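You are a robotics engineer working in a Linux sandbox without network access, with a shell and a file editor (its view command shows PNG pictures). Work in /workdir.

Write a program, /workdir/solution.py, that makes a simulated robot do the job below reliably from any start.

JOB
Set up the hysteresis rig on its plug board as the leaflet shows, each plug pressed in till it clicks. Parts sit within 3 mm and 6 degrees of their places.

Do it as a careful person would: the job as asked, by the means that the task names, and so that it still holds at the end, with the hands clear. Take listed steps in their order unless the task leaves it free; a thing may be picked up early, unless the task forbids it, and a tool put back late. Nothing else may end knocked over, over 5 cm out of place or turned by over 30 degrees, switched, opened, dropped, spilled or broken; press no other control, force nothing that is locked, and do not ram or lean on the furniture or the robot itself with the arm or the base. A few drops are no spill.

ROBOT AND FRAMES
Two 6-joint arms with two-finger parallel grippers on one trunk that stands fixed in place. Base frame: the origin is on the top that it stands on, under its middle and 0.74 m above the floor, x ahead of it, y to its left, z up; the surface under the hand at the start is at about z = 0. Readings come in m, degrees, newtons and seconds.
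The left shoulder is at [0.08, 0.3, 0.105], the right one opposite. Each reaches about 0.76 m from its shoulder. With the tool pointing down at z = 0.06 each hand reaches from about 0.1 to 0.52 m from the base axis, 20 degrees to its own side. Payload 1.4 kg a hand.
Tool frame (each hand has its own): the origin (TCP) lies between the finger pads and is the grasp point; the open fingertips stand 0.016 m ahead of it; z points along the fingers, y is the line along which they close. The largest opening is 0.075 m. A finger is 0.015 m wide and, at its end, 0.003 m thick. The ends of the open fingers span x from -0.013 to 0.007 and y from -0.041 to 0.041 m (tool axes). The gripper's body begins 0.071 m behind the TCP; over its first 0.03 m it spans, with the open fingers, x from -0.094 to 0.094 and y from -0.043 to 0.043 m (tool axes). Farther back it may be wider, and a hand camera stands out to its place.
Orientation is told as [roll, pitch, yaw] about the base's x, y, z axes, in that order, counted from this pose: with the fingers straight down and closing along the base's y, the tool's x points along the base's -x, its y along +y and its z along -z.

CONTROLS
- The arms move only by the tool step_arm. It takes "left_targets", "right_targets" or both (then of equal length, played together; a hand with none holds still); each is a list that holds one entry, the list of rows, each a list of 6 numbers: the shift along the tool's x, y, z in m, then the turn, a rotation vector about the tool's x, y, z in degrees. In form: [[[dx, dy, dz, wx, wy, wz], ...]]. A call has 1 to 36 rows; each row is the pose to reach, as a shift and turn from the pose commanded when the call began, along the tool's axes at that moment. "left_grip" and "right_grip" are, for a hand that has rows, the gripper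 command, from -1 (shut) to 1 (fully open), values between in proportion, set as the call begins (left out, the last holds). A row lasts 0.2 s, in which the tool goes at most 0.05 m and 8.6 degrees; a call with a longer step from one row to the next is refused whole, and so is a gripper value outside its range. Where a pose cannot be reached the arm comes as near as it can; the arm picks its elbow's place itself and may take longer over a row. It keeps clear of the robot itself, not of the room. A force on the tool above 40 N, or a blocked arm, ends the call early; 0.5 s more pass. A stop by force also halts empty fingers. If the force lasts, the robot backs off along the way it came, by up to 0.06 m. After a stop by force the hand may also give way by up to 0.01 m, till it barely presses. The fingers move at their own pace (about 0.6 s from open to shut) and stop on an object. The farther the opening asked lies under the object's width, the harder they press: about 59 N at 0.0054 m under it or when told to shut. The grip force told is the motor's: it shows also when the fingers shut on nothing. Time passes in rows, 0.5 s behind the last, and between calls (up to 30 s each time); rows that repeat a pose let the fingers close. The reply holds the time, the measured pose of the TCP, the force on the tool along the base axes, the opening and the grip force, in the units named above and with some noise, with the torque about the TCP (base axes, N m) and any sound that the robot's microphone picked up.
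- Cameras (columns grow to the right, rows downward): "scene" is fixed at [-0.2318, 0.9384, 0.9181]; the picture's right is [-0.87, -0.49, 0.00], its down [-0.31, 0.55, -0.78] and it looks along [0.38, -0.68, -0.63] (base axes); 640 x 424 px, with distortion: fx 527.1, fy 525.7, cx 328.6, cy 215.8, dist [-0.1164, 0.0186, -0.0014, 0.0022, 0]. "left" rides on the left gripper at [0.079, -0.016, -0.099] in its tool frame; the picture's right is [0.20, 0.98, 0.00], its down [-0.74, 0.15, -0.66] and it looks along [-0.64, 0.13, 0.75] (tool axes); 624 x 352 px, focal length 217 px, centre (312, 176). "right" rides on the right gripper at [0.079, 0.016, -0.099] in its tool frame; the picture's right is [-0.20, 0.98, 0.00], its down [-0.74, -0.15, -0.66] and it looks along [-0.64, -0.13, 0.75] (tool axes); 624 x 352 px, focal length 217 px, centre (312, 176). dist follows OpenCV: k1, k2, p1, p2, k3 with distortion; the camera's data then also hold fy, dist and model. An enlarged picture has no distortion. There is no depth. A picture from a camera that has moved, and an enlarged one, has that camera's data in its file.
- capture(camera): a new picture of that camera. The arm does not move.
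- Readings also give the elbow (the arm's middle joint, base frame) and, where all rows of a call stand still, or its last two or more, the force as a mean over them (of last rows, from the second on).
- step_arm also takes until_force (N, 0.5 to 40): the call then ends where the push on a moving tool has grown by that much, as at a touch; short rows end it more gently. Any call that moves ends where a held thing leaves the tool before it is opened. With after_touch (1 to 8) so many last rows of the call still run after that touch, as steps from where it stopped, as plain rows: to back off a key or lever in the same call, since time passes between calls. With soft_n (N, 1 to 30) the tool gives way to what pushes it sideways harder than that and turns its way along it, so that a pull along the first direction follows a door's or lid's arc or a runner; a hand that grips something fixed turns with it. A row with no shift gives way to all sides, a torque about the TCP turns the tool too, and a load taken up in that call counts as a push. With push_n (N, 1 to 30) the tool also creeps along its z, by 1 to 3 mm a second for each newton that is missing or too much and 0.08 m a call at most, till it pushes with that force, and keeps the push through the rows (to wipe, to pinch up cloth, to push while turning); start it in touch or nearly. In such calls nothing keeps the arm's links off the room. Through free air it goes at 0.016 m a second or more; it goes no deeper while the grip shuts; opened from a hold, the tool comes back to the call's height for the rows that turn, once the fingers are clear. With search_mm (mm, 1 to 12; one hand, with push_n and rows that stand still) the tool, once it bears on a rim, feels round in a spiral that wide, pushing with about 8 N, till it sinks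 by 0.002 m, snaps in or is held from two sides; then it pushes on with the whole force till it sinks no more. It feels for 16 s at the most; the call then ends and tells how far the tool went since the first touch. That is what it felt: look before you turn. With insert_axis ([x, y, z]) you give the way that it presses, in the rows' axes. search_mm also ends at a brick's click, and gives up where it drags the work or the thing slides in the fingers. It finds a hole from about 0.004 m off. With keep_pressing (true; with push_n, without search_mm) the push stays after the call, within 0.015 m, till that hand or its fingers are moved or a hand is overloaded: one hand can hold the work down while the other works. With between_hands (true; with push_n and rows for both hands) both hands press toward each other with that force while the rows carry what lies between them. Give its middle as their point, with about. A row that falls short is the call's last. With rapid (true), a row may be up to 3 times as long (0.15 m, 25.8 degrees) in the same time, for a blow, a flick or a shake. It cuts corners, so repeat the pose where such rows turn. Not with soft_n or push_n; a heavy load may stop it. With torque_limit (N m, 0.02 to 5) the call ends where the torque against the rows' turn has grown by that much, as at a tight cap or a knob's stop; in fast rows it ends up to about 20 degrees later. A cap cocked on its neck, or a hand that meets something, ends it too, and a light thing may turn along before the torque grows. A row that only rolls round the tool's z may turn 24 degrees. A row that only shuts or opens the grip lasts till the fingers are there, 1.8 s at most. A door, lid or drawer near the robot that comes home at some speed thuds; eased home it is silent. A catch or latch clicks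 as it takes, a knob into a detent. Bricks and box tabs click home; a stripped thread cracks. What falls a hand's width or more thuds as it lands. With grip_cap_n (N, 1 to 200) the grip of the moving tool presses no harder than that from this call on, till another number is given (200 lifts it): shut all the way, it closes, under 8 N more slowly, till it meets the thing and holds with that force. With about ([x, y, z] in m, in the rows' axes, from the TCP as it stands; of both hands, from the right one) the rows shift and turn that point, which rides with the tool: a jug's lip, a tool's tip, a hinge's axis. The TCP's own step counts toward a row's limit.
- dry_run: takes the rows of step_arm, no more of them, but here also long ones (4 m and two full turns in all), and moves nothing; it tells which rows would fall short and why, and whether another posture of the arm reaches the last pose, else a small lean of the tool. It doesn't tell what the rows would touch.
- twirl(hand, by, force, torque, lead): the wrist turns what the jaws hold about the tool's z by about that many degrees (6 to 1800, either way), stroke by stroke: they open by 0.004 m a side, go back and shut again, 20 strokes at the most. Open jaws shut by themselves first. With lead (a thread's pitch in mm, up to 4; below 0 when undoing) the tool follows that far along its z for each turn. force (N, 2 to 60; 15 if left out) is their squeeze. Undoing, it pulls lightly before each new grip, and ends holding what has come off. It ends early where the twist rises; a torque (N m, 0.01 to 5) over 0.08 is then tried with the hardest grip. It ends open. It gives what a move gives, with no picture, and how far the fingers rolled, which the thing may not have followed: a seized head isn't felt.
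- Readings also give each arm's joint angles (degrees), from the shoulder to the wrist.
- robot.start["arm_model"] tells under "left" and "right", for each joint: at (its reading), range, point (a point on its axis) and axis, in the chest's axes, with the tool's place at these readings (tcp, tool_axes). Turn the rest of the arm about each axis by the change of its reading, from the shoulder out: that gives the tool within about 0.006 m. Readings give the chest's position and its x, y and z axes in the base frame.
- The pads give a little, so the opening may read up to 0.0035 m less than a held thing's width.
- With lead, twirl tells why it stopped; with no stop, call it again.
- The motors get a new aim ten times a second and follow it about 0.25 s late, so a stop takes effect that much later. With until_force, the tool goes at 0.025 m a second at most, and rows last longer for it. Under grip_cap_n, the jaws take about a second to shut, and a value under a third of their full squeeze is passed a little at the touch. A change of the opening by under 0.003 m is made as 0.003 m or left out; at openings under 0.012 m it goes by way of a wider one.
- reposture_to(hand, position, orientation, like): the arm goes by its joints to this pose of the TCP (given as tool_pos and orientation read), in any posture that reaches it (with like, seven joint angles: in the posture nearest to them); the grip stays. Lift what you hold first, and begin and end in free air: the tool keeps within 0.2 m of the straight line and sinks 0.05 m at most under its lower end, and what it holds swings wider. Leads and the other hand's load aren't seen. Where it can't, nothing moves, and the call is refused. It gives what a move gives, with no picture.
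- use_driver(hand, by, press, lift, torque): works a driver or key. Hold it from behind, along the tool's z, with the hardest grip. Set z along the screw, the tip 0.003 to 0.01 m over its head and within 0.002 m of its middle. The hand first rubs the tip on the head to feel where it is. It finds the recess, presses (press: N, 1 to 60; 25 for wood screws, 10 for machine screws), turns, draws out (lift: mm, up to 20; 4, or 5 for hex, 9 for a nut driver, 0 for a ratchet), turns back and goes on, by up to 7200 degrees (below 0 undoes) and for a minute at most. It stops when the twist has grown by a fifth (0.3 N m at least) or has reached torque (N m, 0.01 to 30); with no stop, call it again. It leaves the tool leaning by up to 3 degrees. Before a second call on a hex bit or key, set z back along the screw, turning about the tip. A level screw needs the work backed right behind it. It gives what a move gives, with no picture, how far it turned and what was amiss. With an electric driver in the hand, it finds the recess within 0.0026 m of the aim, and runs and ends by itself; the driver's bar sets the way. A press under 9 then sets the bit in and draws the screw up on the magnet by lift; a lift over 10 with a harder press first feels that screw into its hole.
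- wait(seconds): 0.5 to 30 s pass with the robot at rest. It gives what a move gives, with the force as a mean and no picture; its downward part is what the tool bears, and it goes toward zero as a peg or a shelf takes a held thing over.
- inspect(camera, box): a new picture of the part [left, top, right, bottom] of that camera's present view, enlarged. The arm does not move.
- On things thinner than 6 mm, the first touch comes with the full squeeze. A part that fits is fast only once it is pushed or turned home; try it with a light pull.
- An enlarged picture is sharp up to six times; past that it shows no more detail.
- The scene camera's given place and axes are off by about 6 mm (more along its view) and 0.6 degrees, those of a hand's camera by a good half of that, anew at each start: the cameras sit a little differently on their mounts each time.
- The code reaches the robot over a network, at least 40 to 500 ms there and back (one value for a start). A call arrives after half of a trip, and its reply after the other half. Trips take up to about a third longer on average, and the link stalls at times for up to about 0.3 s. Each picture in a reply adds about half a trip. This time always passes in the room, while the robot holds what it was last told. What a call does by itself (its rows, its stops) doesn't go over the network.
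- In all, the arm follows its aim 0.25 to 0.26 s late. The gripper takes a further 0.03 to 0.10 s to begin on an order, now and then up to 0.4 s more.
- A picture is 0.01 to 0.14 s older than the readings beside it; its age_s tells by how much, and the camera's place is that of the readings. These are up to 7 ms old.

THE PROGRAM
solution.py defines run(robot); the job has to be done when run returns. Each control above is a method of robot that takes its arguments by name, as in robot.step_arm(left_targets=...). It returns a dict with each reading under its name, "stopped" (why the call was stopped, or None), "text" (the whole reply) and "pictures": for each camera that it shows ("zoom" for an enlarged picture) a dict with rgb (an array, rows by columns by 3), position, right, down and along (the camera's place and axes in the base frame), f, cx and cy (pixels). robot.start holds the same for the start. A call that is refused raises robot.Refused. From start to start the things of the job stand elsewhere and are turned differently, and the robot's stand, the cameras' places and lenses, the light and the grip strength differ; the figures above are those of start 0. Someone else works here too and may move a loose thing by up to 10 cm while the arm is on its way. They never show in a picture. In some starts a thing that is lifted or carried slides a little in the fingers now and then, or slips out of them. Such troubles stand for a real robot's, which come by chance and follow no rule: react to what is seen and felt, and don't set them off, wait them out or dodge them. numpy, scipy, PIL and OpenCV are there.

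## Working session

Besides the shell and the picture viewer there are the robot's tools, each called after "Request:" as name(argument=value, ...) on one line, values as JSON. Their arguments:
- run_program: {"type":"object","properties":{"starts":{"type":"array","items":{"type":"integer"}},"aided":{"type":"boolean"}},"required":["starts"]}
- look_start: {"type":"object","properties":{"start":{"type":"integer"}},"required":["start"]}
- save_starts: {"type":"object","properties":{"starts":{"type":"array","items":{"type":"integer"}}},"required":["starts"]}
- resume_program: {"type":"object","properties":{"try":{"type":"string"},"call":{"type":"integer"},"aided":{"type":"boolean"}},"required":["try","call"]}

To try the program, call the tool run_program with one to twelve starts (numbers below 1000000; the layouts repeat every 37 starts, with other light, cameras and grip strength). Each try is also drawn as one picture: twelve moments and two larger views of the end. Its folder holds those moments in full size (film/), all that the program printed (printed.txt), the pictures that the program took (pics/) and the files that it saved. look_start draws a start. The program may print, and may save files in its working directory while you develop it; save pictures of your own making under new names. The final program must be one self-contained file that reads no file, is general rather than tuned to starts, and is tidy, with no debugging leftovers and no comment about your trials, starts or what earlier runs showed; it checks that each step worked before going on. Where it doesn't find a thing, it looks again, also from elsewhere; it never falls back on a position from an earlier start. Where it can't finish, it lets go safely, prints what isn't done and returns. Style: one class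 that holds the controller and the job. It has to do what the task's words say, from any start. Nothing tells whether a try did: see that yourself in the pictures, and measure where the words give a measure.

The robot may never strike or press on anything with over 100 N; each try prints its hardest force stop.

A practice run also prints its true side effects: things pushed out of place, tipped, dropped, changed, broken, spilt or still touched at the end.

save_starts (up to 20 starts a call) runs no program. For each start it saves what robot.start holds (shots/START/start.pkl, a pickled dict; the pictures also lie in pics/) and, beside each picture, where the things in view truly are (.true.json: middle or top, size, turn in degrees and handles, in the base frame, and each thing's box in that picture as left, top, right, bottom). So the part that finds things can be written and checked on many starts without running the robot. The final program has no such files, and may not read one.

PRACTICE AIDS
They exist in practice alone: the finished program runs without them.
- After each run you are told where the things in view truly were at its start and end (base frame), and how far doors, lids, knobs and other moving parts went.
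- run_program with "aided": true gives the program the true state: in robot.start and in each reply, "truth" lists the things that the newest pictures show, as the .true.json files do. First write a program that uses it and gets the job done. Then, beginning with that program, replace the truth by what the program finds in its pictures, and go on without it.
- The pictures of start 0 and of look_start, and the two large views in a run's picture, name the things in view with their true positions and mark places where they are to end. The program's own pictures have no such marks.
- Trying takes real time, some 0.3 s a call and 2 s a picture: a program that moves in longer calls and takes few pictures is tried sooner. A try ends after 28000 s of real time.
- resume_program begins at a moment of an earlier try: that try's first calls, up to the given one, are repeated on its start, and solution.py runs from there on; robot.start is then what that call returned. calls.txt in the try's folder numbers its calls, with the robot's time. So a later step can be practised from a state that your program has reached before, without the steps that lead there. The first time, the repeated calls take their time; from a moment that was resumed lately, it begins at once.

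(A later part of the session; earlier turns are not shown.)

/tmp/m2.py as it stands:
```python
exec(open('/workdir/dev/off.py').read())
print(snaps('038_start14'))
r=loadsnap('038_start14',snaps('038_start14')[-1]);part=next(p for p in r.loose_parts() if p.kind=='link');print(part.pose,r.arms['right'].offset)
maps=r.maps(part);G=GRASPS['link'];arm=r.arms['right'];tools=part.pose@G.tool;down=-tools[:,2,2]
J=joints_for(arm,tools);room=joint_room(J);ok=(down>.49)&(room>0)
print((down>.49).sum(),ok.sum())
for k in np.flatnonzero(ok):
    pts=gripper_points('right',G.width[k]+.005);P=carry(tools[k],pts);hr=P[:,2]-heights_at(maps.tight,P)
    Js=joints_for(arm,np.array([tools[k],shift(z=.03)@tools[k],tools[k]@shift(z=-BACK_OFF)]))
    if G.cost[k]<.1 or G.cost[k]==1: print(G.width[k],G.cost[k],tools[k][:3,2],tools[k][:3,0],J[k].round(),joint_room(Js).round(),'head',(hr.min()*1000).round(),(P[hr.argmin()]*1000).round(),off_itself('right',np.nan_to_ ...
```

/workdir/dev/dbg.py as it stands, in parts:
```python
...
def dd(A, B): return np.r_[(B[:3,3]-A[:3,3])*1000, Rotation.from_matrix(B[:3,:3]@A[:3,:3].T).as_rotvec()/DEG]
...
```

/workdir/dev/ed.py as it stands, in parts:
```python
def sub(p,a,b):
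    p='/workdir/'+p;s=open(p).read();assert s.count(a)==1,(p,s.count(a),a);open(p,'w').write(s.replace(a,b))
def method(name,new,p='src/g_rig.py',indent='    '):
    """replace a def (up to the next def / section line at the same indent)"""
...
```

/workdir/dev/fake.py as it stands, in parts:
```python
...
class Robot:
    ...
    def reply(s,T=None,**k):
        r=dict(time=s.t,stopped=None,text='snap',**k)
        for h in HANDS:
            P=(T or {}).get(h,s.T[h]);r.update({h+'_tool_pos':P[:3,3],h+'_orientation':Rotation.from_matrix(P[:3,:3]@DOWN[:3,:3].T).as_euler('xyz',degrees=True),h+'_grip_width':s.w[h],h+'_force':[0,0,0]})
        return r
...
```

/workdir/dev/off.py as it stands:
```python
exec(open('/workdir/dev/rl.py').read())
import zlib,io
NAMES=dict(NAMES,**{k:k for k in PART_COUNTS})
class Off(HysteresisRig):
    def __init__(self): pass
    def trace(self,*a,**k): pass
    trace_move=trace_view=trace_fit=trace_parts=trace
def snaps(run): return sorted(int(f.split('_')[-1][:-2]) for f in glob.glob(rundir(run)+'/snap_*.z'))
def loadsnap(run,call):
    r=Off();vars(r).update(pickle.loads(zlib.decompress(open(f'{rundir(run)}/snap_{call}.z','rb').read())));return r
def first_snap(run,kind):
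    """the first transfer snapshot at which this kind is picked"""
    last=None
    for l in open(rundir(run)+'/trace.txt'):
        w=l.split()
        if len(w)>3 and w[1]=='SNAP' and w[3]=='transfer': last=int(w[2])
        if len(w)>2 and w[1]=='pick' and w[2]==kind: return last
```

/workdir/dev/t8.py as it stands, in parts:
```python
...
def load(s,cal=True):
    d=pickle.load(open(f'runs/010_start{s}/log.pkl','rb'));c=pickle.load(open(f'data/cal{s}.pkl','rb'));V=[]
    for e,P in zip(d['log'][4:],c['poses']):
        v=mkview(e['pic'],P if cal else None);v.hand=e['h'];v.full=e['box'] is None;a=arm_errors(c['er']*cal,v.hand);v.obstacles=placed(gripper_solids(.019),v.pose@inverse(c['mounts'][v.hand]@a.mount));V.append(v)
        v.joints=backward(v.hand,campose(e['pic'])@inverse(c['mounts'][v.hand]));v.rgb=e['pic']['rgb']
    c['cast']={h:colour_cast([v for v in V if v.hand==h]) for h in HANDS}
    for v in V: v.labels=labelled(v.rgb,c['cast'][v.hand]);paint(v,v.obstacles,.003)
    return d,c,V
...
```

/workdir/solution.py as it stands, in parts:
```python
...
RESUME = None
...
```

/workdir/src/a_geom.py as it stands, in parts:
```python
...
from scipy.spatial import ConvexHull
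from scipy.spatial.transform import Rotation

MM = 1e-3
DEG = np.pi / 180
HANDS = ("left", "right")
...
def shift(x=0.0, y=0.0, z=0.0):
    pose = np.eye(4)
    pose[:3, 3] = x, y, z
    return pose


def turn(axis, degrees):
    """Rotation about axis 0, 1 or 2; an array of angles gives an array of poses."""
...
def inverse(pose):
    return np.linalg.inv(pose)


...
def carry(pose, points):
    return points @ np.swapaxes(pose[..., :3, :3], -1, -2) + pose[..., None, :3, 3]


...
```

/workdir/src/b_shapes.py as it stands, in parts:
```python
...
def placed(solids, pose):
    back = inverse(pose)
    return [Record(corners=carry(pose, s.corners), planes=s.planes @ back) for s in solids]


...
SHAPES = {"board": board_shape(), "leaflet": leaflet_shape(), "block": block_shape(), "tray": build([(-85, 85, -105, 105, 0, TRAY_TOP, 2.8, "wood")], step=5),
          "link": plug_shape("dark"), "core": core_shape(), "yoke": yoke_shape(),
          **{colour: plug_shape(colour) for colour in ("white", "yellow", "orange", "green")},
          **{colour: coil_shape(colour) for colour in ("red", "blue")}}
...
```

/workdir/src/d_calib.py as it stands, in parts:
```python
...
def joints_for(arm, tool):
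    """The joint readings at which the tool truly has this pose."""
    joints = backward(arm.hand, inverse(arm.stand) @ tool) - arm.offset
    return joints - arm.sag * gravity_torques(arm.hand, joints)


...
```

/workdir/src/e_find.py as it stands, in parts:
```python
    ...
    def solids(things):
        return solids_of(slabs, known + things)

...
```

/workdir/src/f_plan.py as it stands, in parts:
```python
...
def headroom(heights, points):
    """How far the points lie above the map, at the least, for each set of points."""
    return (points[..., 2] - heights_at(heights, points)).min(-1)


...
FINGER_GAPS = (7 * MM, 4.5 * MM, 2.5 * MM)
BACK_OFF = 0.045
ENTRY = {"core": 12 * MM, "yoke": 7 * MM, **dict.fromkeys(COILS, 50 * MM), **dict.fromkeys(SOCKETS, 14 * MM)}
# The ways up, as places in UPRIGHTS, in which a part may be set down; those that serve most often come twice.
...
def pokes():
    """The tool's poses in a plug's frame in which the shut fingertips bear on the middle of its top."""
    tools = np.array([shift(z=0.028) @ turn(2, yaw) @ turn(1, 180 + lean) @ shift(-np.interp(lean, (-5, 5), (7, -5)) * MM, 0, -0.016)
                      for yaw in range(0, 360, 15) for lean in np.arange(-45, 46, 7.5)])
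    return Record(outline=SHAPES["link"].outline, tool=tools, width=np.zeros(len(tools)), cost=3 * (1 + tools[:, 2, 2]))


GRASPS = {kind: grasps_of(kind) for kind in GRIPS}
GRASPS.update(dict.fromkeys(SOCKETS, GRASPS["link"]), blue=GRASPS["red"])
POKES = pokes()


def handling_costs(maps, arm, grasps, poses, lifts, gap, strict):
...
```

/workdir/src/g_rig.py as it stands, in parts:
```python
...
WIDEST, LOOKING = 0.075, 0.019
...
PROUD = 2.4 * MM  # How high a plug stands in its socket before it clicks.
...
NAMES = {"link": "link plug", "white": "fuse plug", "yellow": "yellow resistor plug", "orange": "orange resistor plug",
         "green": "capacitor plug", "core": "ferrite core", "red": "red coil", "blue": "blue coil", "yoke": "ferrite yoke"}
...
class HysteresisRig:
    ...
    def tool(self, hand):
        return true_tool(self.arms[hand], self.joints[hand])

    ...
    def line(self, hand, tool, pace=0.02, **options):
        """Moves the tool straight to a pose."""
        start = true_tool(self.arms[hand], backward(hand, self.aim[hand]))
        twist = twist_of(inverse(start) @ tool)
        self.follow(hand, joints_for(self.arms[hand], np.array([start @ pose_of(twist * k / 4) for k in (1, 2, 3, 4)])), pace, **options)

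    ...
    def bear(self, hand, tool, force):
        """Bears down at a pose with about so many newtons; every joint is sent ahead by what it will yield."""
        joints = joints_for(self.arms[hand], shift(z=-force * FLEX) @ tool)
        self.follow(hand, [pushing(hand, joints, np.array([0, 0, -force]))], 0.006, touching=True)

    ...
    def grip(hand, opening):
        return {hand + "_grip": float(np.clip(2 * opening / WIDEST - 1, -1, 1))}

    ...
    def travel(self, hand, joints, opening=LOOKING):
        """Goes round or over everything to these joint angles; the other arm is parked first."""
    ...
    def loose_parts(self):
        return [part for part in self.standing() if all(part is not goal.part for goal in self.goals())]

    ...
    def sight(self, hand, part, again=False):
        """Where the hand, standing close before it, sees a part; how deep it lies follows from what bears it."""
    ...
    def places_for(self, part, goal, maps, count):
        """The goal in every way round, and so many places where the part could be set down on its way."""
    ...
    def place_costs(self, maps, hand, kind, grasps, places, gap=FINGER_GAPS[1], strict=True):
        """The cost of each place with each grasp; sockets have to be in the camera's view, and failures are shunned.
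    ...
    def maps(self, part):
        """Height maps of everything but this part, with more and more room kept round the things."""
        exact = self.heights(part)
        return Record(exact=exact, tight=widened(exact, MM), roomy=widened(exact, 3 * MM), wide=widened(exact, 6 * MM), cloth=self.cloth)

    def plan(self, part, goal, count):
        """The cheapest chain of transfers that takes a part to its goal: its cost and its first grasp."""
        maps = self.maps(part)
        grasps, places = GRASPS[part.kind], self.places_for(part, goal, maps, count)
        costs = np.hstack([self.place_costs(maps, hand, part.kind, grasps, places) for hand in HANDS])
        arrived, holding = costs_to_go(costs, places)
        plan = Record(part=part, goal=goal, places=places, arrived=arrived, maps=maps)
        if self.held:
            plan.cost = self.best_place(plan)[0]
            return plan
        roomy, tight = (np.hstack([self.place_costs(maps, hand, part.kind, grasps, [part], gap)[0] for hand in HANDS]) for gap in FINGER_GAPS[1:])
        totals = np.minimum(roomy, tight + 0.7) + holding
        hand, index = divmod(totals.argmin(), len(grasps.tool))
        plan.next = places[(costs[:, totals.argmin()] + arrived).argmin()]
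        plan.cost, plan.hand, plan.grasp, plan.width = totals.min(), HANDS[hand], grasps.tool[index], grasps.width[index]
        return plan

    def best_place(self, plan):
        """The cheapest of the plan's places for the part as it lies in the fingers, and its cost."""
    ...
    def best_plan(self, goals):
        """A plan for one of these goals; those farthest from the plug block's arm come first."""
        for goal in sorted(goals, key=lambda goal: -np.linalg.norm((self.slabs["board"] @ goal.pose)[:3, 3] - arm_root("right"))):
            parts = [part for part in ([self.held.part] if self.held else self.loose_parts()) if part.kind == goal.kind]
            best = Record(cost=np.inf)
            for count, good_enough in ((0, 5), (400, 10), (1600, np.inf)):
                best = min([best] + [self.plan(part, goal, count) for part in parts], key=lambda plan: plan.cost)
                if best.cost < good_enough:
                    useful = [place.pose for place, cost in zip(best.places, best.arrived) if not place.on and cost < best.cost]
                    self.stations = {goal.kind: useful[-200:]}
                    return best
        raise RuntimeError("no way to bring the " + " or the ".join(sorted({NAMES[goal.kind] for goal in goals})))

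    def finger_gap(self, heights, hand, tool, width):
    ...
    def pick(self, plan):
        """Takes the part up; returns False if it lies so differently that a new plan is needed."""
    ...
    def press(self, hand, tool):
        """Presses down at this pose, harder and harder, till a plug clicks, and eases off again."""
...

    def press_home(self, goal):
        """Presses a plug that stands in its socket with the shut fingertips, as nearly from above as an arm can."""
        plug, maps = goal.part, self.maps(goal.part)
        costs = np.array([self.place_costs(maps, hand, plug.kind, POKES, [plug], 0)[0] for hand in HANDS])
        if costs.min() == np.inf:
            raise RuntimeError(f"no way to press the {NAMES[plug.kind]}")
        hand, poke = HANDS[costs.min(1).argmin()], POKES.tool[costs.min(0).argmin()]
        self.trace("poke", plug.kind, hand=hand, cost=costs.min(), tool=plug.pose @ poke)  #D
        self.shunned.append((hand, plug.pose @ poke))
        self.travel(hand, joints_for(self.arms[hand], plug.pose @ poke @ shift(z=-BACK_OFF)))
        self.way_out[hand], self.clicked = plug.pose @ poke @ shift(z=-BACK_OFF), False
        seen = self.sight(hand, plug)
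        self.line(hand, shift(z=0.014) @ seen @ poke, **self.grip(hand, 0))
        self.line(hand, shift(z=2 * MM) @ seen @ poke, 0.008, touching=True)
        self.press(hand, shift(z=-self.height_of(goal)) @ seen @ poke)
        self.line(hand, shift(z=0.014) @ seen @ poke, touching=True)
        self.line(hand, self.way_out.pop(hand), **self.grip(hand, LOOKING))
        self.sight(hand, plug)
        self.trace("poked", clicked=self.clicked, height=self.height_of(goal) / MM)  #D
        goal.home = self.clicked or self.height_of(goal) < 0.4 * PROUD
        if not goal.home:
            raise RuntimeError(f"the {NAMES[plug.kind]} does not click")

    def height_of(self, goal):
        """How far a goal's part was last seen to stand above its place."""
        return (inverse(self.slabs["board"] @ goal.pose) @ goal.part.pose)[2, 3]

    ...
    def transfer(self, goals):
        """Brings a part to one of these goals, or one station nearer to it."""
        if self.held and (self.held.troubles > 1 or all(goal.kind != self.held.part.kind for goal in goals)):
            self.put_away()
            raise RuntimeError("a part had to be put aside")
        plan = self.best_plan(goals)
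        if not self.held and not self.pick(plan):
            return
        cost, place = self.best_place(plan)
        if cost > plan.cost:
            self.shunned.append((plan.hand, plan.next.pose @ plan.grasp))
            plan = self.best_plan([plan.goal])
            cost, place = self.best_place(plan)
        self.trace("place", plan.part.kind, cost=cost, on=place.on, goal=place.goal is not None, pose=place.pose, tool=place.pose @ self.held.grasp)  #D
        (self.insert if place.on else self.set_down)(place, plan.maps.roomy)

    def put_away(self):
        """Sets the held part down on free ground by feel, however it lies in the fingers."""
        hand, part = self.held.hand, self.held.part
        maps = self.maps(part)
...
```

```bash
cd /workdir && cat src/e_find.py
```

```text
# ---------------------------------------------------------------- finding things

CELL = 0.004
SURE, DOUBTFUL = 0.47, 0.2
PART_COUNTS = {"core": 1, "yoke": 1, "red": 1, "blue": 1, "orange": 1, "yellow": 1, "green": 1, "white": 1, "link": 5}
LEVELS = (0.009, 0.02, 0.032, 0.044)
FLOOR_PLAN = np.moveaxis(np.mgrid[0.1:0.62:CELL, -0.66:0.66:CELL], 0, -1)
UPRIGHTS = np.array([np.eye(4), turn(1, 180), turn(1, 90), turn(1, -90), turn(0, 90), turn(0, -90)])


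def tally(views, points, solids=(), paper=()):
    """How much the views see of each colour at each point; white that may be the paper behind it is kept apart."""
    counts = np.zeros((len(points), len(LABEL)), np.float32)
    for view in views:
        eye = view.pose[:3, 3]
        pixels, depth = project(view, carry(inverse(view.pose), points))
        label = labels_at(view, pixels)
        seen = np.flatnonzero((label != LABEL["unseen"]) & (depth > 0.05) & (depth < 0.7))
        seen = seen[~hidden(eye, points[seen], solids)]
        white = seen[label[seen] == LABEL["white"]]
        label[white[hidden(eye, 3 * points[white] - 2 * eye, paper, 4 * MM)]] = LABEL["paper"]
        counts[seen, label[seen]] += np.minimum(view.f / depth[seen] / 1200, 1)
    return counts


def slab_guesses(views, name, planes, yaws):
    """The likeliest places of a flat, plain rectangle whose top lies in one of the planes, best first."""
    cell, (half_x, half_y) = 0.007, SHAPES[name].half[:2]
    grid = np.moveaxis(np.mgrid[-0.75:0.75:cell, -0.75:0.75:cell, 0:1], 0, -1)[:, :, 0]
    patch = np.moveaxis(np.mgrid[-40:41, -40:41, 0:1], 0, -1)[:, :, 0] * cell
    guesses = []
    for plane in planes:
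        counts = tally(views, carry(plane, grid.reshape(-1, 3)))
        evidence = (counts[:, SHAPES[name].colours[0]] - counts[:, LABEL["table"]]) / (counts.sum(1) + 0.2)
        for yaw in yaws:
            beyond = (abs(carry(turn(2, -yaw), patch)[..., :2]) - (half_x, half_y)).max(2)
            template = np.where(beyond < 0, 1.0, -1.5 * (beyond < 0.028))
            score = cv2.filter2D(evidence.reshape(grid.shape[:2]), -1, template / (beyond < 0).sum(), borderType=cv2.BORDER_CONSTANT)
            if name == "leaflet":
                score[:, abs(grid[0, :, 1]) > 0.01] = -9
            for i, j in np.argwhere((score == cv2.dilate(score, np.ones((15, 15)))) & (score > 0.2)):
                guesses.append((score[i, j], plane @ shift(*grid[i, j]) @ turn(2, yaw) @ shift(z=-SHAPES[name].solids[0].corners[:, 2].max())))
    kept = []
    for _, pose in sorted(guesses, key=lambda guess: -guess[0]):
        if pose[0, 3] < (0.75 if name == "leaflet" else 0.5) and all(apart(pose, other)[0] > 0.12 for other in kept):
            kept.append(pose)
    return kept


def solids_of(slabs, parts):
    return ([solid for name, pose in slabs.items() for solid in placed(SHAPES[name].solids, pose)]
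            + [solid for part in parts for solid in placed(SHAPES[part.kind].solids, part.pose)])


def colour_map(views, slabs, parts):
    """For each colour, the share of the views that see it, in every cell of the table at a few heights."""
    paper = placed(SHAPES["board"].solids[:1], slabs["board"]) + placed(SHAPES["leaflet"].solids, slabs["leaflet"])
    points = np.concatenate([np.c_[FLOOR_PLAN.reshape(-1, 2), np.full(FLOOR_PLAN.size // 2, z)] for z in LEVELS])
    counts = tally(views, points, solids_of(slabs, parts), paper)
    total = counts.sum(1, keepdims=True) + 0.25
    shares = counts / total
    shares[:, LABEL["white"]] = counts[:, LABEL["white"]] / (total[:, 0] - 0.8 * counts[:, LABEL["paper"]])
    x, _, z = carry(inverse(slabs["leaflet"]), points).T
    shares[(abs(x) < 0.23) & (z < -0.015)] = 0
    return Record(points=points, shares=shares)


def spots(colours, kind, taken):
    """The places where the colours suggest a part of this kind, likeliest first."""
    share = colours.shares[:, SHAPES[kind].colours[0]].copy()
    likely = np.flatnonzero(share > 0.2)
    if len(likely):
        share[likely[clearance(colours.points[likely], taken) < 4 * MM]] = 0
    share = share.reshape(len(LEVELS), *FLOOR_PLAN.shape[:2])
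    size = SHAPES[kind].half.max() / CELL
    plan = np.minimum(share.max(0) / 0.8, 1) ** 3
    inner, outer = cv2.GaussianBlur(plan, (0, 0), 0.55 * size), cv2.GaussianBlur(plan, (0, 0), 1.6 * size)
    score = inner - 1.3 * outer
    found = []
    for i, j in np.argwhere((score == cv2.dilate(score, np.ones((7, 7)))) & (score > 0.04)):
        column = share[:, max(i - 3, 0):i + 4, max(j - 3, 0):j + 4].sum((1, 2)) ** 4
        found.append((score[i, j], np.r_[FLOOR_PLAN[i, j], column @ LEVELS / (column.sum() + 1e-9)]))
    return [spot for _, spot in sorted(found, key=lambda entry: -entry[0])]


def best_views(views, point, solids, count):
    """The sharpest views of a point, each from another side."""
    ranked = []
    for view in views:
        pixel, depth = project(view, carry(inverse(view.pose), point[None]))
        if (0.06 < depth[0] < 0.7 and in_picture(view, pixel, 0.012 * view.f / depth[0])[0]
                and labels_at(view, pixel)[0] != LABEL["unseen"] and not hidden(view.pose[:3, 3], point[None], solids, 0, 0.012)[0]):
            ranked.append((view.f / depth[0], view))
    chosen = []
    for _, view in sorted(ranked, key=lambda entry: -entry[0]):
        if all(np.linalg.norm(view.pose[:3, 3] - other.pose[:3, 3]) > 0.01 for other in chosen):
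            chosen.append(view)
    return chosen[:count]


def ground_height(points, slabs):
    """The height of what lies under each point; the slabs' sides are taken as steep slopes."""
    height = np.zeros(points.shape[:-1])
    for name, top in (("tray", TRAY_TOP), ("block", BLOCK_TOP), ("board", BOARD_TOP)):
        inside = (SHAPES[name].half[:2] - abs(carry(inverse(slabs[name]), points)[..., :2])).min(-1)
        height = np.maximum(height, np.minimum(2 * (inside - 1.5 * MM), top * MM))
    return height


def plug_seats(slabs):
    """The poses of plugs pressed into the block's sockets and into the board's, each with the slab's name."""
    return [(name, slabs[name] @ shift(x * MM, y * MM, top * MM))
            for name, top, sockets in (("block", BLOCK_TOP, BLOCK_SOCKETS), ("board", BOARD_TOP, sum(SOCKETS.values(), [])))
            for x, y in sockets]


def unsteadiness(shape, pose, solids):
    """By how many millimetres a loose part in this pose would float, cut into something or overhang its support."""
    points = carry(pose, shape.skin)
    gaps = np.minimum(clearance(points, solids), points[:, 2])
    touching = points[gaps < max(gaps.min(), 0) + 2.5 * MM] - carry(pose, shape.middle[None])
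    overhanging = -(touching @ turn(2, np.arange(0, 360, 15))[:, :3, 0].T).max(0).min()
    return (max(abs(gaps.min()) - 1.5 * MM, 0) + max(overhanging - 2 * MM, 0)) / MM


def lookalikes(kind, pose):
    """Other poses in which the part fills much the same space."""
    middle = SHAPES[kind].middle
    turns = [turn(0, 180)] + [turn(0, 90), turn(0, -90)] * (kind in SOCKETS)
    if kind == "core":
        turns += [turn(1, 90), turn(1, -90)]
    return [pose @ shift(*middle) @ change @ shift(*-middle) for change in turns]


def recognise(views, kind, spot, slabs, solids, rng, hints=()):
    """The pose near this spot in which a part of this kind explains the pictures best, or None."""
    shape = SHAPES[kind]
    views = best_views(views, spot, solids, 6)
    if len(views) < 2:
        return None
    near = [s for s in solids if clearance(spot[None], [s])[0] < 0.05 or kind not in SOCKETS]
    own = np.isin(np.arange(len(LABEL)), [shape.colours[0], LABEL["unseen"]])
    on_white = kind == "white" and ground_height(spot[None], slabs)[0] > (BOARD_TOP - 1) * MM
    distances = []
    for view in views:
        size = 2 * round(0.002 * view.f / np.linalg.norm(view.pose[:3, 3] - spot)) + 1
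        inside = cv2.morphologyEx(own[view.labels].astype(np.uint8), cv2.MORPH_CLOSE, np.ones((size, size), np.uint8))
        distances.append(np.pad(cv2.distanceTransform(1 - inside, cv2.DIST_L2, 3)[1:-1, 1:-1], 1))

    def mismatch(poses):
        """How badly the part would match the patch of its colour in the pictures: about 0 at best."""
        inner, outer, costs = carry(poses, shape.inner), carry(poses, shape.outer), []
        for view, distance in zip(views, distances):
            beyond = []
            for points in (inner, outer):
                pixels, depth = project(view, carry(inverse(view.pose), points))
                beyond.append(np.clip((sample(distance, pixels) - 1) * depth / view.f / (3 * MM), 0, 1))
            out = beyond[0] > 0.25
            beyond[0][out] = np.where(hidden(view.pose[:3, 3], inner[out], near), 0.25, beyond[0][out])
            costs.append(beyond[0].mean(1) + (0.05 if on_white else 0.6) * np.maximum(0.55 - beyond[1].mean(1), -0.05))
        return np.mean(np.sort(costs, axis=0)[:max(2, len(views) - 1)], axis=0)

    def scattered(poses, millimetres, yaw, tilt):
        """The poses shaken by about so much, and set down on the ground."""
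        change = turn(2, rng.normal(0, yaw, len(poses)))
        for axis in (0, 1):
            change = change @ turn(axis, rng.normal(0, tilt, len(poses)) * (rng.random(len(poses)) < 0.5))
        middles = carry(poses, shape.middle[None])[:, 0]
        poses = change @ poses
        poses[:, :3, 3] += middles + rng.normal(0, millimetres * MM, middles.shape) - carry(poses, shape.middle[None])[:, 0]
        points = carry(poses, shape.outline)
        poses[:, 2, 3] += (ground_height(points, slabs) - points[..., 2]).max(1)
        return poses

    def distinct(poses, count):
        kept, outlines = [], []
        for pose in poses[np.argsort(mismatch(poses))[:400]]:
            outline = carry(pose, shape.outline)
            if len(kept) < count and all(np.linalg.norm(outline[::4, None] - other, axis=2).min(1).max() > 9 * MM for other in outlines):
                kept.append(pose)
                outlines.append(outline)
        return np.array(kept)

    def tried(pose):
        found = fit(views, shape, pose, stiffness(3, 6), (4, 2.5, 1.5, 1), solids, stiffness(0.5, 0.3))
        misfit = mismatch(found.pose[None])[0] + min(unsteadiness(shape, found.pose, solids) / 25, 0.3)
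        found.kind, found.on, found.merit = kind, None, found.score - misfit
        found.evidence = (found.merit - 0.15) * found.count ** 0.5
        return found

    count = 2400
    tilts = rng.normal(0, np.where(np.arange(count) % 2, 3, 35))
    starts = (shift(*spot) @ turn(2, rng.uniform(0, 360, count)) @ turn(0, tilts) @ turn(2, 90 * rng.integers(0, 2, count))
              @ UPRIGHTS[rng.integers(0, 6, count)] @ shift(*-shape.middle))
    spread = 4 if kind in SOCKETS else 9
    poses = distinct(scattered(starts, spread, 0, 0), 12)
    for size, count in ((1, 8), (0.5, 5)):
        poses = distinct(np.r_[poses, scattered(np.repeat(poses, 60, 0), size * spread * 0.6, size * 12, size * 12)], count)
    best = max(map(tried, [*poses, *hints]), key=lambda trial: trial.evidence)
    others = [best.pose] + lookalikes(kind, best.pose) if best.merit > 0 else []
    return max([best, *map(tried, others)], key=lambda trial: trial.evidence)


def seated_plug(views, name, seat, solids):
    """The plug that the pictures show in this socket, or None."""
    inside = carry(seat, np.mgrid[-4:5:8, -12:13:6, 16:25:8].reshape(3, -1).T * MM)
    counts = tally(views, inside, solids).sum(0)
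    kind = max(SOCKETS, key=lambda kind: counts[SHAPES[kind].colours[0]])
    if counts[SHAPES[kind].colours[0]] < 0.3 * counts.sum():
        return None
    found = fit(best_views(views, inside.mean(0), solids, 6), SHAPES[kind], seat, stiffness(0.4, 0.7), (3, 2, 1), solids, stiffness(0.7, 0.3))
    found.kind, found.on, found.merit = kind, name, found.score + 0.1
    return found if found.score > 0.42 else None


def find_parts(views, colours, slabs, known, former, rng):
    """The parts that the pictures show besides the known ones; they are sought first where they formerly were."""
    def solids(things):
        return solids_of(slabs, known + things)

    def lacking(kind):
        return wanted[kind] - sum(thing.kind == kind and thing.merit > SURE for thing in found)

    wanted = {kind: count - sum(thing.kind == kind for thing in known) for kind, count in PART_COUNTS.items()}
    found = []
    for name, seat in plug_seats(slabs):
        if all(apart(seat, thing.pose)[0] > 0.02 for thing in known):
            plug = seated_plug(views, name, seat, solids(found))
            if plug and lacking(plug.kind) > 0:
                found.append(plug)
    for old in former:
        if lacking(old.kind) > 0 and all(np.linalg.norm(middle_of(old) - middle_of(other)) > 0.017 for other in known + found):
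            thing = recognise(views, old.kind, middle_of(old), slabs, solids(found), rng, [old.pose])
            if thing and thing.merit > SURE:
                found.append(thing)
    for attempt, kind in itertools.product(range(3), PART_COUNTS):
        if lacking(kind) <= 0:
            continue
        doubtful = [thing for thing in found if thing.kind == kind and thing.merit <= SURE]
        found = [thing for thing in found if thing.kind != kind or thing.merit > SURE]
        for spot in spots(colours, kind, solids(found))[:lacking(kind) + 3 + attempt]:
            thing = recognise(views, kind, spot, slabs, solids(found), rng) if lacking(kind) > 0 else None
            if thing and thing.merit > DOUBTFUL:
                (found if thing.merit > SURE else doubtful).append(thing)
        for thing in sorted(doubtful, key=lambda thing: -thing.merit):
            room = sum(other.kind == kind for other in found) < wanted[kind]
            if room and all(np.linalg.norm(middle_of(thing) - middle_of(other)) > 0.017 for other in found):
                found.append(thing)
    return found


def middle_of(thing):
    return carry(thing.pose, SHAPES[thing.kind].middle[None])[0]


def settled(kind, pose, slabs):
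    """The pose set level on the ground if it nearly is; a coil counts as upright whichever end is up."""
    shape = SHAPES[kind]
    if kind in COILS and pose[2, 2] < -0.7:
        pose = pose @ turn(0, 180)
    axis = abs(pose[2, :3]).argmax()
    lean = np.cross(pose[2, :3], np.eye(3)[axis] * np.sign(pose[2, axis]))
    level = pose @ shift(*shape.middle) @ pose_of(np.r_[0, 0, 0, -unit(lean) * np.arcsin(np.linalg.norm(lean))]) @ shift(*-shape.middle)
    points = carry(level, shape.outline)
    lowest = points[points[:, 2] < points[:, 2].min() + 2 * MM]
    ground = ground_height(lowest, slabs)
    rise = np.median(ground) - points[:, 2].min()
    if np.linalg.norm(lean) > 0.14 or abs(rise) > 4 * MM or (abs(ground - np.median(ground)) > MM).mean() > 0.2:
        return pose
    return shift(z=rise) @ level
```

```bash
cd /workdir && export OMP_NUM_THREADS=1 && python /tmp/m2.py | cut -c1-220 | head -60; ls runs/038_start14 | head -30; ls shots/14 shots/14/pics
```

```text
[0, 75, 85, 97, 107, 121, 131, 149, 166, 176, 191, 201, 213, 287, 361, 435, 509]
[[-0.   -0.17 -0.99  0.16]
 [-0.   -0.99  0.17 -0.35]
 [-1.    0.    0.    0.01]
 [ 0.    0.    0.    1.  ]] [ 0.24  0.28 -0.7   1.68  0.3  -1.6 ]
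150 79
0.036000000000000004 0.0 [-0.85  0.15 -0.5 ] [-0.49  0.09  0.87] [-17.  40. 121.  79.   6.   5.] [ 9.  4. -0.] head -64.0 [ 246. -320.  -43.] [ True  True  True]
0.036000000000000004 0.0 [-0.78  0.13 -0.61] [-0.6   0.1   0.79] [-17.  33. 125.  75.   6.   6.] [13.  7.  3.] head -50.0 [ 252. -321.  -29.] [ True  True  True]
0.036000000000000004 0.0 [-0.7   0.12 -0.71] [-0.7   0.12  0.71] [-17.  25. 128.  72.   5.   7.] [16. 10.  6.] head -37.0 [ 256. -322.  -16.] [ True  True  True]
0.036000000000000004 0.0 [-0.6   0.1  -0.79] [-0.78  0.13  0.61] [-18.  17. 132.  68.   5.   8.] [20. 12.  9.] head -22.0 [ 258. -322.   -1.] [False False  True]
0.036000000000000004 0.0 [-0.49  0.09 -0.87] [-0.85  0.15  0.5 ] [-18.   9. 135.  65.   4.   9.] [23. 15. 12.] head -8.0 [ 259. -322.   13.] [False False  True]
0.036000000000000004 0.0 [-0.38  0.07 -0.92] [-0.91  0.16  0.38] [-19.   1. 139.  62.   4.  10.] [26. 18. 15.] head -18.0 [ 107. -324.  133.] [False False False]
0.036000000000000004 0.0 [-0.26  0.04 -0.97] [-0.95  0.16  0.26] [-20.  -8. 143.  60.   3.  11.] [27. 20. 17.] head -27.0 [ 108. -310.  124.] [False False False]
0.036000000000000004 0.0 [-0.13  0.02 -0.99] [-0.98  0.17  0.13] [-21. -17. 146.  58.   2.  13.] [24. 22. 19.] head -34.0 [  93. -308.  117.] [False False False]
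0.036000000000000004 0.0 [-0. -0. -1.] [-0.99  0.17  0.  ] [-23. -27. 150.  57.   0.  15.] [20. 23. 20.] head -42.0 [  80. -305.  109.] [False False False]
0.036000000000000004 0.0 [ 0.13 -0.02 -0.99] [-0.98  0.17 -0.13] [-25. -37. 153.  56.  -2.  17.] [17. 23. 20.] head -55.0 [  39. -298.   96.] [False False False]
0.036000000000000004 0.0 [ 0.26 -0.04 -0.97] [ 0.95 -0.16  0.26] [-90. -67. 163.  79. -14. -99.] [  7.   4. -10.] head -131.0 [ 111. -312.   20.] [False False False]
0.036000000000000004 0.0 [ 0.26 -0.04 -0.97] [-0.95  0.16 -0.26] [-29. -48. 156.  56.  -5.  20.] [14. 21. 19.] head -70.0 [  29. -296.   81.] [False False False]
0.036000000000000004 0.0 [ 0.38 -0.07 -0.92] [-0.91  0.16 -0.38] [-35. -58. 159.  58.  -9.  25.] [11. 18. 17.] head -86.0 [  21. -295.   65.] [False False False]
0.036000000000000004 0.0 [ 0.49 -0.09 -0.87] [-0.85  0.15 -0.5 ] [-46. -68. 161.  61. -17.  34.] [ 9. 16. 11.] head -104.0 [  15. -294.   47.] [False False False]
0.036000000000000004 0.0 [ 0.6  -0.1  -0.79] [-0.78  0.13 -0.61] [-66. -74. 163.  68. -30.  52.] [  7.  14. -11.] head -113.0 [  20. -309.   38.] [False False False]
0.028 1.0 [ 0.04  0.26 -0.97] [-0.16 -0.95 -0.26] [-32. -38. 150.  72. -14. 114.] [ 4.  4. -1.] head -84.0 [ 107. -347.   67.] [False False False]
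0.028 1.0 [ 0.04  0.26 -0.97] [0.16 0.95 0.26] [-62. -19. 147.  63.  -8. -35.] [23. 17. 14.] head -85.0 [ 108. -348.   66.] [False  True  True]
0.028 1.0 [ 0.02  0.13 -0.99] [-0.17 -0.98 -0.13] [-18. -42. 152.  70.  -7.  99.] [18. 11.  7.] head -83.0 [ 108. -340.   68.] [False False False]
0.028 1.0 [ 0.02  0.13 -0.99] [0.17 0.98 0.13] [-56. -27. 148.  63.  -5. -42.] [22. 17. 14.] head -85.0 [ 109. -341.   66.] [False False False]
0.028 1.0 [-0. -0. -1.] [-0.17 -0.99  0.  ] [ -3. -42. 153.  69.  -0.  84.] [17. 12.  9.] head -85.0 [ 108. -348.   66.] [False False False]
0.028 1.0 [-0. -0. -1.] [ 0.17  0.99 -0.  ] [-49. -34. 150.  63.   1. -50.] [20. 17. 14.] head -85.0 [ 110. -334.   66.] [False False False]
0.028 1.0 [-0.02 -0.13 -0.99] [-0.17 -0.98  0.13] [ 11. -39. 153.  67.   7.  71.] [17. 13. 10.] head -85.0 [ 111. -326.   66.] [False False False]
0.028 1.0 [-0.02 -0.13 -0.99] [ 0.17  0.98 -0.13] [-38. -40. 151.  64.   7. -60.] [19. 16. 12.] head -87.0 [ 111. -327.   64.] [False False False]
0.028 1.0 [-0.04 -0.26 -0.97] [-0.16 -0.95  0.26] [ 22. -32. 154.  66.  12.  59.] [16. 14. 11.] head -85.0 [ 110. -334.   66.] [False False False]
0.028 1.0 [-0.04 -0.26 -0.97] [ 0.16  0.95 -0.26] [-25. -43. 152.  66.  15. -73.] [18. 15. 10.] head -84.0 [ 109. -334.   67.] [False False False]
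calls.txt
film
film.png
log.pkl
pics
printed.txt
snap_0.z
snap_107.z
snap_121.z
snap_131.z
snap_149.z
snap_166.z
snap_176.z
snap_191.z
snap_201.z
snap_213.z
snap_287.z
snap_361.z
snap_435.z
snap_509.z
snap_75.z
snap_85.z
snap_97.z
solution.py
trace.txt
shots/14:
pics
start.pkl

shots/14/pics:
000_left.json
000_left.png
000_left.true.json
000_right.json
000_right.png
000_right.true.json
000_scene.json
000_scene.png
000_scene.true.json
```

Request:
look_start(start=14)

```text
time: 0.0
left_tool_pos: [0.3989, 0.2977, 0.1255]
left_orientation: [-0.2, -0.3, 0.2]
left_force: [-0.8, 0.5, 0.3]
left_ft_torque: [0.01, 0.04, 0.04]
left_grip_width: 0.0749
left_grip_force: 0.0
left_joint angles: [0.2, 24.7, 0.0, 74.3, 80.7, 89.8, 0.4]
left_elbow: [0.1899, 0.2991, 0.345]
right_tool_pos: [0.3984, -0.297, 0.1309]
right_orientation: [0.4, -0.2, -0.2]
right_force: [-0.3, 1.2, -0.3]
right_ft_torque: [-0.02, 0.0, -0.01]
right_grip_width: 0.0749
right_grip_force: 0.0
right_joint angles: [0.2, 24.8, 0.0, 72.8, 82.1, 89.6, 0.5]
right_elbow: [0.1909, -0.299, 0.345]
chest position: [0.0001, 0.0002, 0.1054]
chest axes: [[1.0, 0.0, 0.0], [0.0, 1.0, 0.0], [0.0, 0.0, 1.0]]
pictures: runs/039_start14/pics/000_scene.png, runs/039_start14/pics/000_right.png, runs/039_start14/pics/000_left.png
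```

View /workdir/runs/039_start14/pics/000_scene.png

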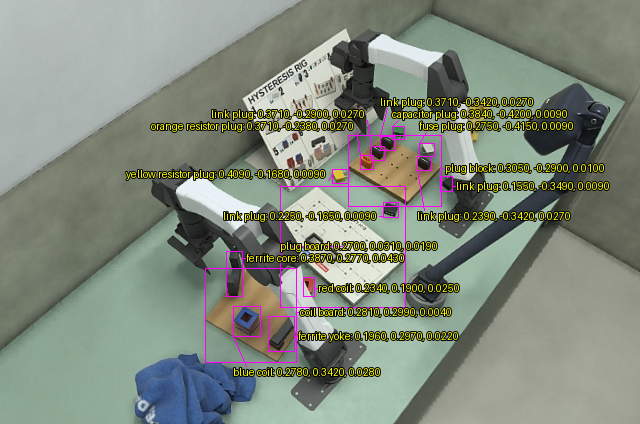

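```bash
cd /workdir && export OMP_NUM_THREADS=1 && cat > /tmp/m3.py <<'E'
exec(open('/workdir/dev/off.py').read())
import json
for s in range(25):
    d=json.load(open(f'/workdir/shots/{s}/pics/000_scene.true.json'))
    if s==0: print(json.dumps(d)[:600])
    L=d if isinstance(d,list) else d.get('things',d)
    out=[]
    for t in L:
        p=t.get('middle') or t.get('top') or t.get('position')
        if p is None: continue
        if any(w in t['name'] for w in ('plug','coil','core','yoke')) and 'board' not in t['name'] and 'block' not in t['name']:
            r=np.hypot(p[0]-.06,abs(p[1])-.3)
            if r<.17 or p[0]<.17 or r>.42: out.append(f"{t['name'][:12]}({p[0]*1000:.0f},{p[1]*1000:.0f},{p[2]*1000:.0f}) r{r*1000:.0f}")
    print(s,*out)
E
python /tmp/m3.py
```

```text
{"time_s": 0.0, "things": [{"name": "plug board", "centre": [0.306, 0.039, 0.019], "size": [0.33, 0.19, 0.038], "yaw": 169.0, "tilt": 0, "foot_top_z": [0.0, 0.038], "box": [247, 199, 388, 270]}, {"name": "ferrite core", "centre": [0.368, 0.313, 0.043], "size": [0.088, 0.02, 0.07], "yaw": 29.0, "tilt": 0, "foot_top_z": [0.008, 0.078], "box": [212, 263, 254, 289]}, {"name": "red coil", "centre": [0.46, 0.268, 0.026], "size": [0.043, 0.043, 0.04], "yaw": 84.0, "tilt": 12, "foot_top_z": [0.0, 0.052], "box": [202, 243, 228, 268]}, {"name": "blue coil", "centre": [0.366, 0.407, 0.028], "size": [0.04
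0
1
2
3
4
5
6
7
8
9
10
11
12
13
14
15
16
17
18
19
20
21
22
23
24
```

```bash
cd /workdir && export OMP_NUM_THREADS=1 && sed -i "s/t.get('middle') or/t.get('centre') or/; /if s==0/d" /tmp/m3.py && python /tmp/m3.py
```

```text
0 link plug(204,-293,9) r144
1 ferrite core(446,119,43) r426 link plug(502,-325,9) r443
2 ferrite yoke(188,353,19) r139 link plug(185,-336,9) r130
3 orange resis(479,-430,9) r439 link plug(495,-335,9) r436
4 yellow resis(202,-271,9) r145
5 link plug(207,-369,9) r162
6 orange resis(484,-235,9) r429
7 orange resis(464,-136,9) r436 link plug(205,-212,9) r170 link plug(498,-308,9) r438
8 fuse plug(491,-296,9) r431 link plug(481,-241,9) r425
9 link plug(480,-88,9) r470
10 ferrite core(510,366,10) r455 link plug(478,-255,9) r420
11 orange resis(494,-225,9) r440 link plug(481,-313,9) r421
12 orange resis(480,-182,9) r436 link plug(219,-339,9) r164
13 ferrite yoke(192,232,19) r148
14 ferrite yoke(196,297,22) r136 link plug(155,-349,9) r107
15
16 ferrite yoke(202,235,22) r156 yellow resis(129,-205,9) r117 link plug(202,-235,27) r156 link plug(202,-339,27) r147
17
18 link plug(212,-296,9) r152 link plug(491,-154,9) r455
19 link plug(157,-263,9) r104
20
21 ferrite yoke(154,478,14) r201 yellow resis(128,-174,9) r143 link plug(189,-242,27) r141 link plug(164,-86,9) r238
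22
23 fuse plug(172,-386,9) r141
24 fuse plug(149,-327,9) r93
```

```bash
cd /workdir && export OMP_NUM_THREADS=1 && cat dev/ed.py && cat > /tmp/m4.py <<'E'
exec(open('/workdir/dev/off.py').read())
r=loadsnap('038_start14',213);part=next(p for p in r.loose_parts() if p.kind=='link')
body = placed(SHAPES[part.kind].solids[:1], part.pose)[0].corners
top = shift(*body.mean(0)[:2], body[:, 2].max() + 4 * MM - 0.028)
m=r.maps(None);maps=r.maps(part)
for hand in HANDS:
    c=r.place_costs(m,hand,'link',POKES,[Record(pose=top,on=None)],0)[0]
    print(hand,np.isfinite(c).sum())
    for k in np.argsort(c)[:6]:
        if c[k]<99: t=top@POKES.tool[k];print(c[k],t[:3,2],t[:3,0],joints_for(r.arms[hand],t).round())
for way in range(0,360,30):
  for L in (.02,.04):
    mv=turn(2,way)@shift(x=L)@turn(2,-way);skin=carry(part.pose,SHAPES['link'].outline)
    free=all(headroom(maps.exact,skin+s*mv[:3,3])>-2*MM for s in (.25,.5,.75,1))
    cs=[r.place_costs(maps,h,'link',GRASPS['link'],[Record(pose=mv@part.pose,on=None)],FINGER_GAPS[0])[0] for h in HANDS]
    print(way,L,free,[(c.min().round(1),np.isfinite(c).sum()) for c in cs])
E
python /tmp/m4.py
```

```text
def sub(p,a,b):
    p='/workdir/'+p;s=open(p).read();assert s.count(a)==1,(p,s.count(a),a);open(p,'w').write(s.replace(a,b))
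def method(name,new,p='src/g_rig.py',indent='    '):
    """replace a def (up to the next def / section line at the same indent)"""
    import re
    p='/workdir/'+p;s=open(p).read();m=re.search(rf'^{indent}def {name}\(.*?(?=^{indent}(def |@|# ----)|^(def |class |[A-Z_]+ = |# ----)|\Z)',s[:],re.S|re.M) if indent else None
    if not indent:
        i=s.index(f'\ndef {name}(')+1;m2=re.search(r'\n\n\n|\Z',s[i:]);s=s[:i]+new.strip('\n')+s[i+m2.start():]
    else: s=s[:m.start()]+new.strip('\n')+'\n\n'*bool(new.strip())+s[m.end():]
    open(p,'w').write(s)
left 0
right 25
1.3842205545047581 [-0.03  0.13 -0.99] [-0.26  0.96  0.13] [-46. -24. 144.  65.  -3. -27.]
1.5449012923677161 [-0.07  0.25 -0.97] [-0.25  0.93  0.26] [-50. -15. 142.  66.  -6. -23.]
1.5453940759061249 [-0.13  0.22 -0.97] [-0.48  0.84  0.26] [-43. -13. 140.  66.  -4. -15.]
1.553240422431689 [ 0.    0.26 -0.97] [0.   0.97 0.26] [-57. -18. 144.  66.  -8. -31.]
1.5760730598933357 [-0.18 -0.18 -0.97] [-0.68 -0.68  0.26] [  5. -21. 145.  67.   9.  41.]
1.7 [ 0.  0. -1.] [-0.87 -0.5  -0.  ] [-11. -32. 147.  65.  -0.  43.]
0 0.02 True [(np.float64(4.1), np.int64(2)), (np.float64(2.3), np.int64(6))]
0 0.04 False [(np.float64(inf), np.int64(0)), (np.float64(inf), np.int64(0))]
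30 0.02 True [(np.float64(4.1), np.int64(3)), (np.float64(3.1), np.int64(1))]
30 0.04 False [(np.float64(inf), np.int64(0)), (np.float64(inf), np.int64(0))]
60 0.02 True [(np.float64(inf), np.int64(0)), (np.float64(inf), np.int64(0))]
60 0.04 True [(np.float64(3.7), np.int64(4)), (np.float64(inf), np.int64(0))]
90 0.02 True [(np.float64(inf), np.int64(0)), (np.float64(inf), np.int64(0))]
90 0.04 True [(np.float64(inf), np.int64(0)), (np.float64(inf), np.int64(0))]
120 0.02 True [(np.float64(inf), np.int64(0)), (np.float64(inf), np.int64(0))]
120 0.04 False [(np.float64(inf), np.int64(0)), (np.float64(inf), np.int64(0))]
150 0.02 False [(np.float64(inf), np.int64(0)), (np.float64(inf), np.int64(0))]
150 0.04 False [(np.float64(inf), np.int64(0)), (np.float64(inf), np.int64(0))]
180 0.02 False [(np.float64(inf), np.int64(0)), (np.float64(inf), np.int64(0))]
180 0.04 False [(np.float64(inf), np.int64(0)), (np.float64(inf), np.int64(0))]
210 0.02 True [(np.float64(inf), np.int64(0)), (np.float64(inf), np.int64(0))]
210 0.04 False [(np.float64(inf), np.int64(0)), (np.float64(inf), np.int64(0))]
240 0.02 True [(np.float64(inf), np.int64(0)), (np.float64(inf), np.int64(0))]
240 0.04 True [(np.float64(inf), np.int64(0)), (np.float64(inf), np.int64(0))]
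270 0.02 True [(np.float64(inf), np.int64(0)), (np.float64(inf), np.int64(0))]
270 0.04 True [(np.float64(inf), np.int64(0)), (np.float64(2.0), np.int64(3))]
300 0.02 True [(np.float64(inf), np.int64(0)), (np.float64(2.0), np.int64(5))]
300 0.04 True [(np.float64(inf), np.int64(0)), (np.float64(2.0), np.int64(21))]
330 0.02 True [(np.float64(4.1), np.int64(2)), (np.float64(2.0), np.int64(11))]
330 0.04 False [(np.float64(inf), np.int64(0)), (np.float64(inf), np.int64(0))]
```

```bash
cd /workdir && export OMP_NUM_THREADS=1 && cp -r src old/src_039 && cat > /tmp/e7.py <<'E'
exec(open('/workdir/dev/ed.py').read())
G='src/g_rig.py'
method('press_home','''
    def touch(self, hand, part, poke):
        """Brings the shut fingertips just over a part; returns the pose in which they touch it."""
        self.trace("poke", part.kind, hand=hand, tool=part.pose @ poke)  #D
        self.shunned.append((hand, part.pose @ poke))
        self.travel(hand, joints_for(self.arms[hand], part.pose @ poke @ shift(z=-BACK_OFF)))
        self.way_out[hand] = part.pose @ poke @ shift(z=-BACK_OFF)
        tool = self.sight(hand, part) @ poke
        self.line(hand, shift(z=0.014) @ tool, **self.grip(hand, 0))
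        self.line(hand, shift(z=2 * MM) @ tool, 0.008, touching=True)
        return tool

    def lift_off(self, hand, tool):
        self.line(hand, shift(z=0.014) @ tool, touching=True)
        self.line(hand, self.way_out.pop(hand), **self.grip(hand, LOOKING))

    def press_home(self, goal):
        """Presses a plug that stands in its socket with the shut fingertips, as nearly from above as an arm can."""
        plug, maps = goal.part, self.maps(goal.part)
        costs = np.array([self.place_costs(maps, hand, plug.kind, POKES, [plug], 0)[0] for hand in HANDS])
        if costs.min() == np.inf:
            raise RuntimeError(f"no way to press the {NAMES[plug.kind]}")
        hand, self.clicked = HANDS[costs.min(1).argmin()], False
        tool = self.touch(hand, plug, POKES.tool[costs.min(0).argmin()])
        self.press(hand, shift(z=-self.height_of(goal)) @ tool)
        self.lift_off(hand, tool)
        self.sight(hand, plug)
        self.trace("poked", clicked=self.clicked, height=self.height_of(goal) / MM)  #D
        goal.home = self.clicked or self.height_of(goal) < 0.4 * PROUD
        if not goal.home:
            raise RuntimeError(f"the {NAMES[plug.kind]} does not click")

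    def drag(self, part):
        """Draws a part that no hand can get round, with the shut fingertips on its top, to where it can be taken."""
        kind, around, over = part.kind, self.maps(part), self.maps(None)
        body, outline = carry(part.pose, SHAPES[kind].solids[0].corners), carry(part.pose, SHAPES[kind].outline)
        top = shift(*body.mean(0)[:2], body[:, 2].max() - PLUG_TOP)
        moves = [move for move in DRAGS if headroom(around.exact, outline + np.linspace(0, move[:3, 3], 6)[1:, None]).min() > -2 * MM]
        ends, tops = ([Record(pose=move @ pose, on=None) for move in (np.eye(4), *moves)] for pose in (part.pose, shift(z=4 * MM) @ top))
        taking = np.hstack([self.place_costs(around, hand, kind, GRASPS[kind], ends, FINGER_GAPS[0]) for hand in HANDS])
        touching = np.array([self.place_costs(over, hand, kind, POKES, tops, 0) for hand in HANDS])
        costs = (touching[:, :1] + touching - logsumexp(-taking, axis=1)[:, None])[:, 1:]
        if not np.isfinite(costs).any():
            return
        side, move, poke = np.unravel_index(costs.argmin(), costs.shape)
        hand, move = HANDS[side], moves[move]
        tool = self.touch(hand, part, inverse(part.pose) @ top @ POKES.tool[poke])
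        self.bear(hand, tool, 6)
        self.bear(hand, move @ tool, 6)
        self.trace("dragged", move=move, force=self.reply[hand + "_force"], off=dd(move @ tool, self.tool(hand)))  #D
        part.pose, self.way_out[hand] = move @ part.pose, move @ self.way_out[hand]
        self.lift_off(hand, move @ tool)
''')
sub(G,'''        maps = self.maps(part)
        grasps, places = GRASPS[part.kind], self.places_for(part, goal, maps, count)
        costs =''','''        maps, grasps = self.maps(part), GRASPS[part.kind]
        if not self.held:
            roomy, tight = (np.hstack([self.place_costs(maps, hand, part.kind, grasps, [part], gap)[0] for hand in HANDS]) for gap in FINGER_GAPS[1:])
            if tight.min() == roomy.min() == np.inf:
                return Record(cost=np.inf)
        places = self.places_for(part, goal, maps, count)
        costs =''')
sub(G,'''        roomy, tight = (np.hstack([self.place_costs(maps, hand, part.kind, grasps, [part], gap)[0] for hand in HANDS]) for gap in FINGER_GAPS[1:])
        totals = np.minimum(roomy, tight + 0.7) + holding''','''        totals = np.minimum(roomy, tight + 0.7) + holding''')
sub(G,'''                    return best
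        raise RuntimeError("no way to bring the " + " or the ".join(sorted({NAMES[goal.kind] for goal in goals})))
''','''                    return best
        return None
''')
sub(G,'''"""A plan for one of these goals; those''','''"""A plan for one of these goals, or None; those''')
sub(G,'''        plan = self.best_plan(goals)
        if not self.held and not self.pick(plan):
            return
        cost, place = self.best_place(plan)
        if cost > plan.cost:
            self.shunned.append((plan.hand, plan.next.pose @ plan.grasp))
            plan = self.best_plan([plan.goal])
            cost, place = self.best_place(plan)
''','''        plan = self.best_plan(goals)
        if plan and not self.held:
            if not self.pick(plan):
                return
            if self.best_place(plan)[0] > plan.cost:
                self.shunned.append((plan.hand, plan.next.pose @ plan.grasp))
                plan = self.best_plan([plan.goal])
        if not plan:
            stuck = [part for part in self.loose_parts() if any(goal.kind == part.kind for goal in goals)]
            if stuck and not self.held:
                self.drag(stuck[self.rng.integers(len(stuck))])
            raise RuntimeError("there was no way to bring the " + " or the ".join(sorted({NAMES[goal.kind] for goal in goals})))
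        cost, place = self.best_place(plan)
''')
F='src/f_plan.py'
sub(F,'''tools = np.array([shift(z=0.028) @''','''tools = np.array([shift(z=PLUG_TOP) @''')
sub(F,'''BACK_OFF = 0.045
''','''BACK_OFF, PLUG_TOP = 0.045, 0.028
''')
sub(F,'''POKES = pokes()
''','''POKES = pokes()
DRAGS = [turn(2, way) @ shift(x=length) @ turn(2, -way) for way in range(0, 360, 30) for length in (0.02, 0.04)]
''')
sub('src/a_geom.py','''from scipy.spatial.transform import Rotation
''','''from scipy.spatial.transform import Rotation
from scipy.special import logsumexp
''')
E
python /tmp/e7.py && cat dev/resume.sh && grep SNAP runs/038_start14/trace.txt | tail -6 && bash dev/resume.sh 038_start14 213 2
```

```text
#!/bin/bash
# resume.sh RUN CALL [STOP_AT] [experiment file]: builds a debug solution that starts from that snapshot
cd /workdir; bash dev/build.sh debug ${3:-2}
python - <<P
import base64
s=open('solution.py').read().replace('RESUME = None','RESUME = '+repr(base64.b85encode(open('runs/$1/snap_$2.z','rb').read())))
open('solution.py','w').write(s+'\n'+(open('$4').read() if '$4' else ''))
print(len(s))
P
474 SNAP 287 survey
614 SNAP 361 transfer
614 SNAP 361 survey
753 SNAP 435 transfer
753 SNAP 435 survey
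891 SNAP 509 transfer
343190
```

```bash
cd /workdir && grep -c "def drag" solution.py src/g_rig.py && grep -n "^STOP_AT\|^FIRST_STEP" solution.py && grep -c "^RESUME = b" solution.py; ls runs | tail -3; grep SNAP runs/038_start14/trace.txt | sed -n 12,14p
```

```text
solution.py:1
src/g_rig.py:1
2128:STOP_AT = 2
2129:FIRST_STEP = 0
1
038_start23
038_start24
039_start14
320 SNAP 201 insert
346 SNAP 213 transfer
346 SNAP 213 survey
```

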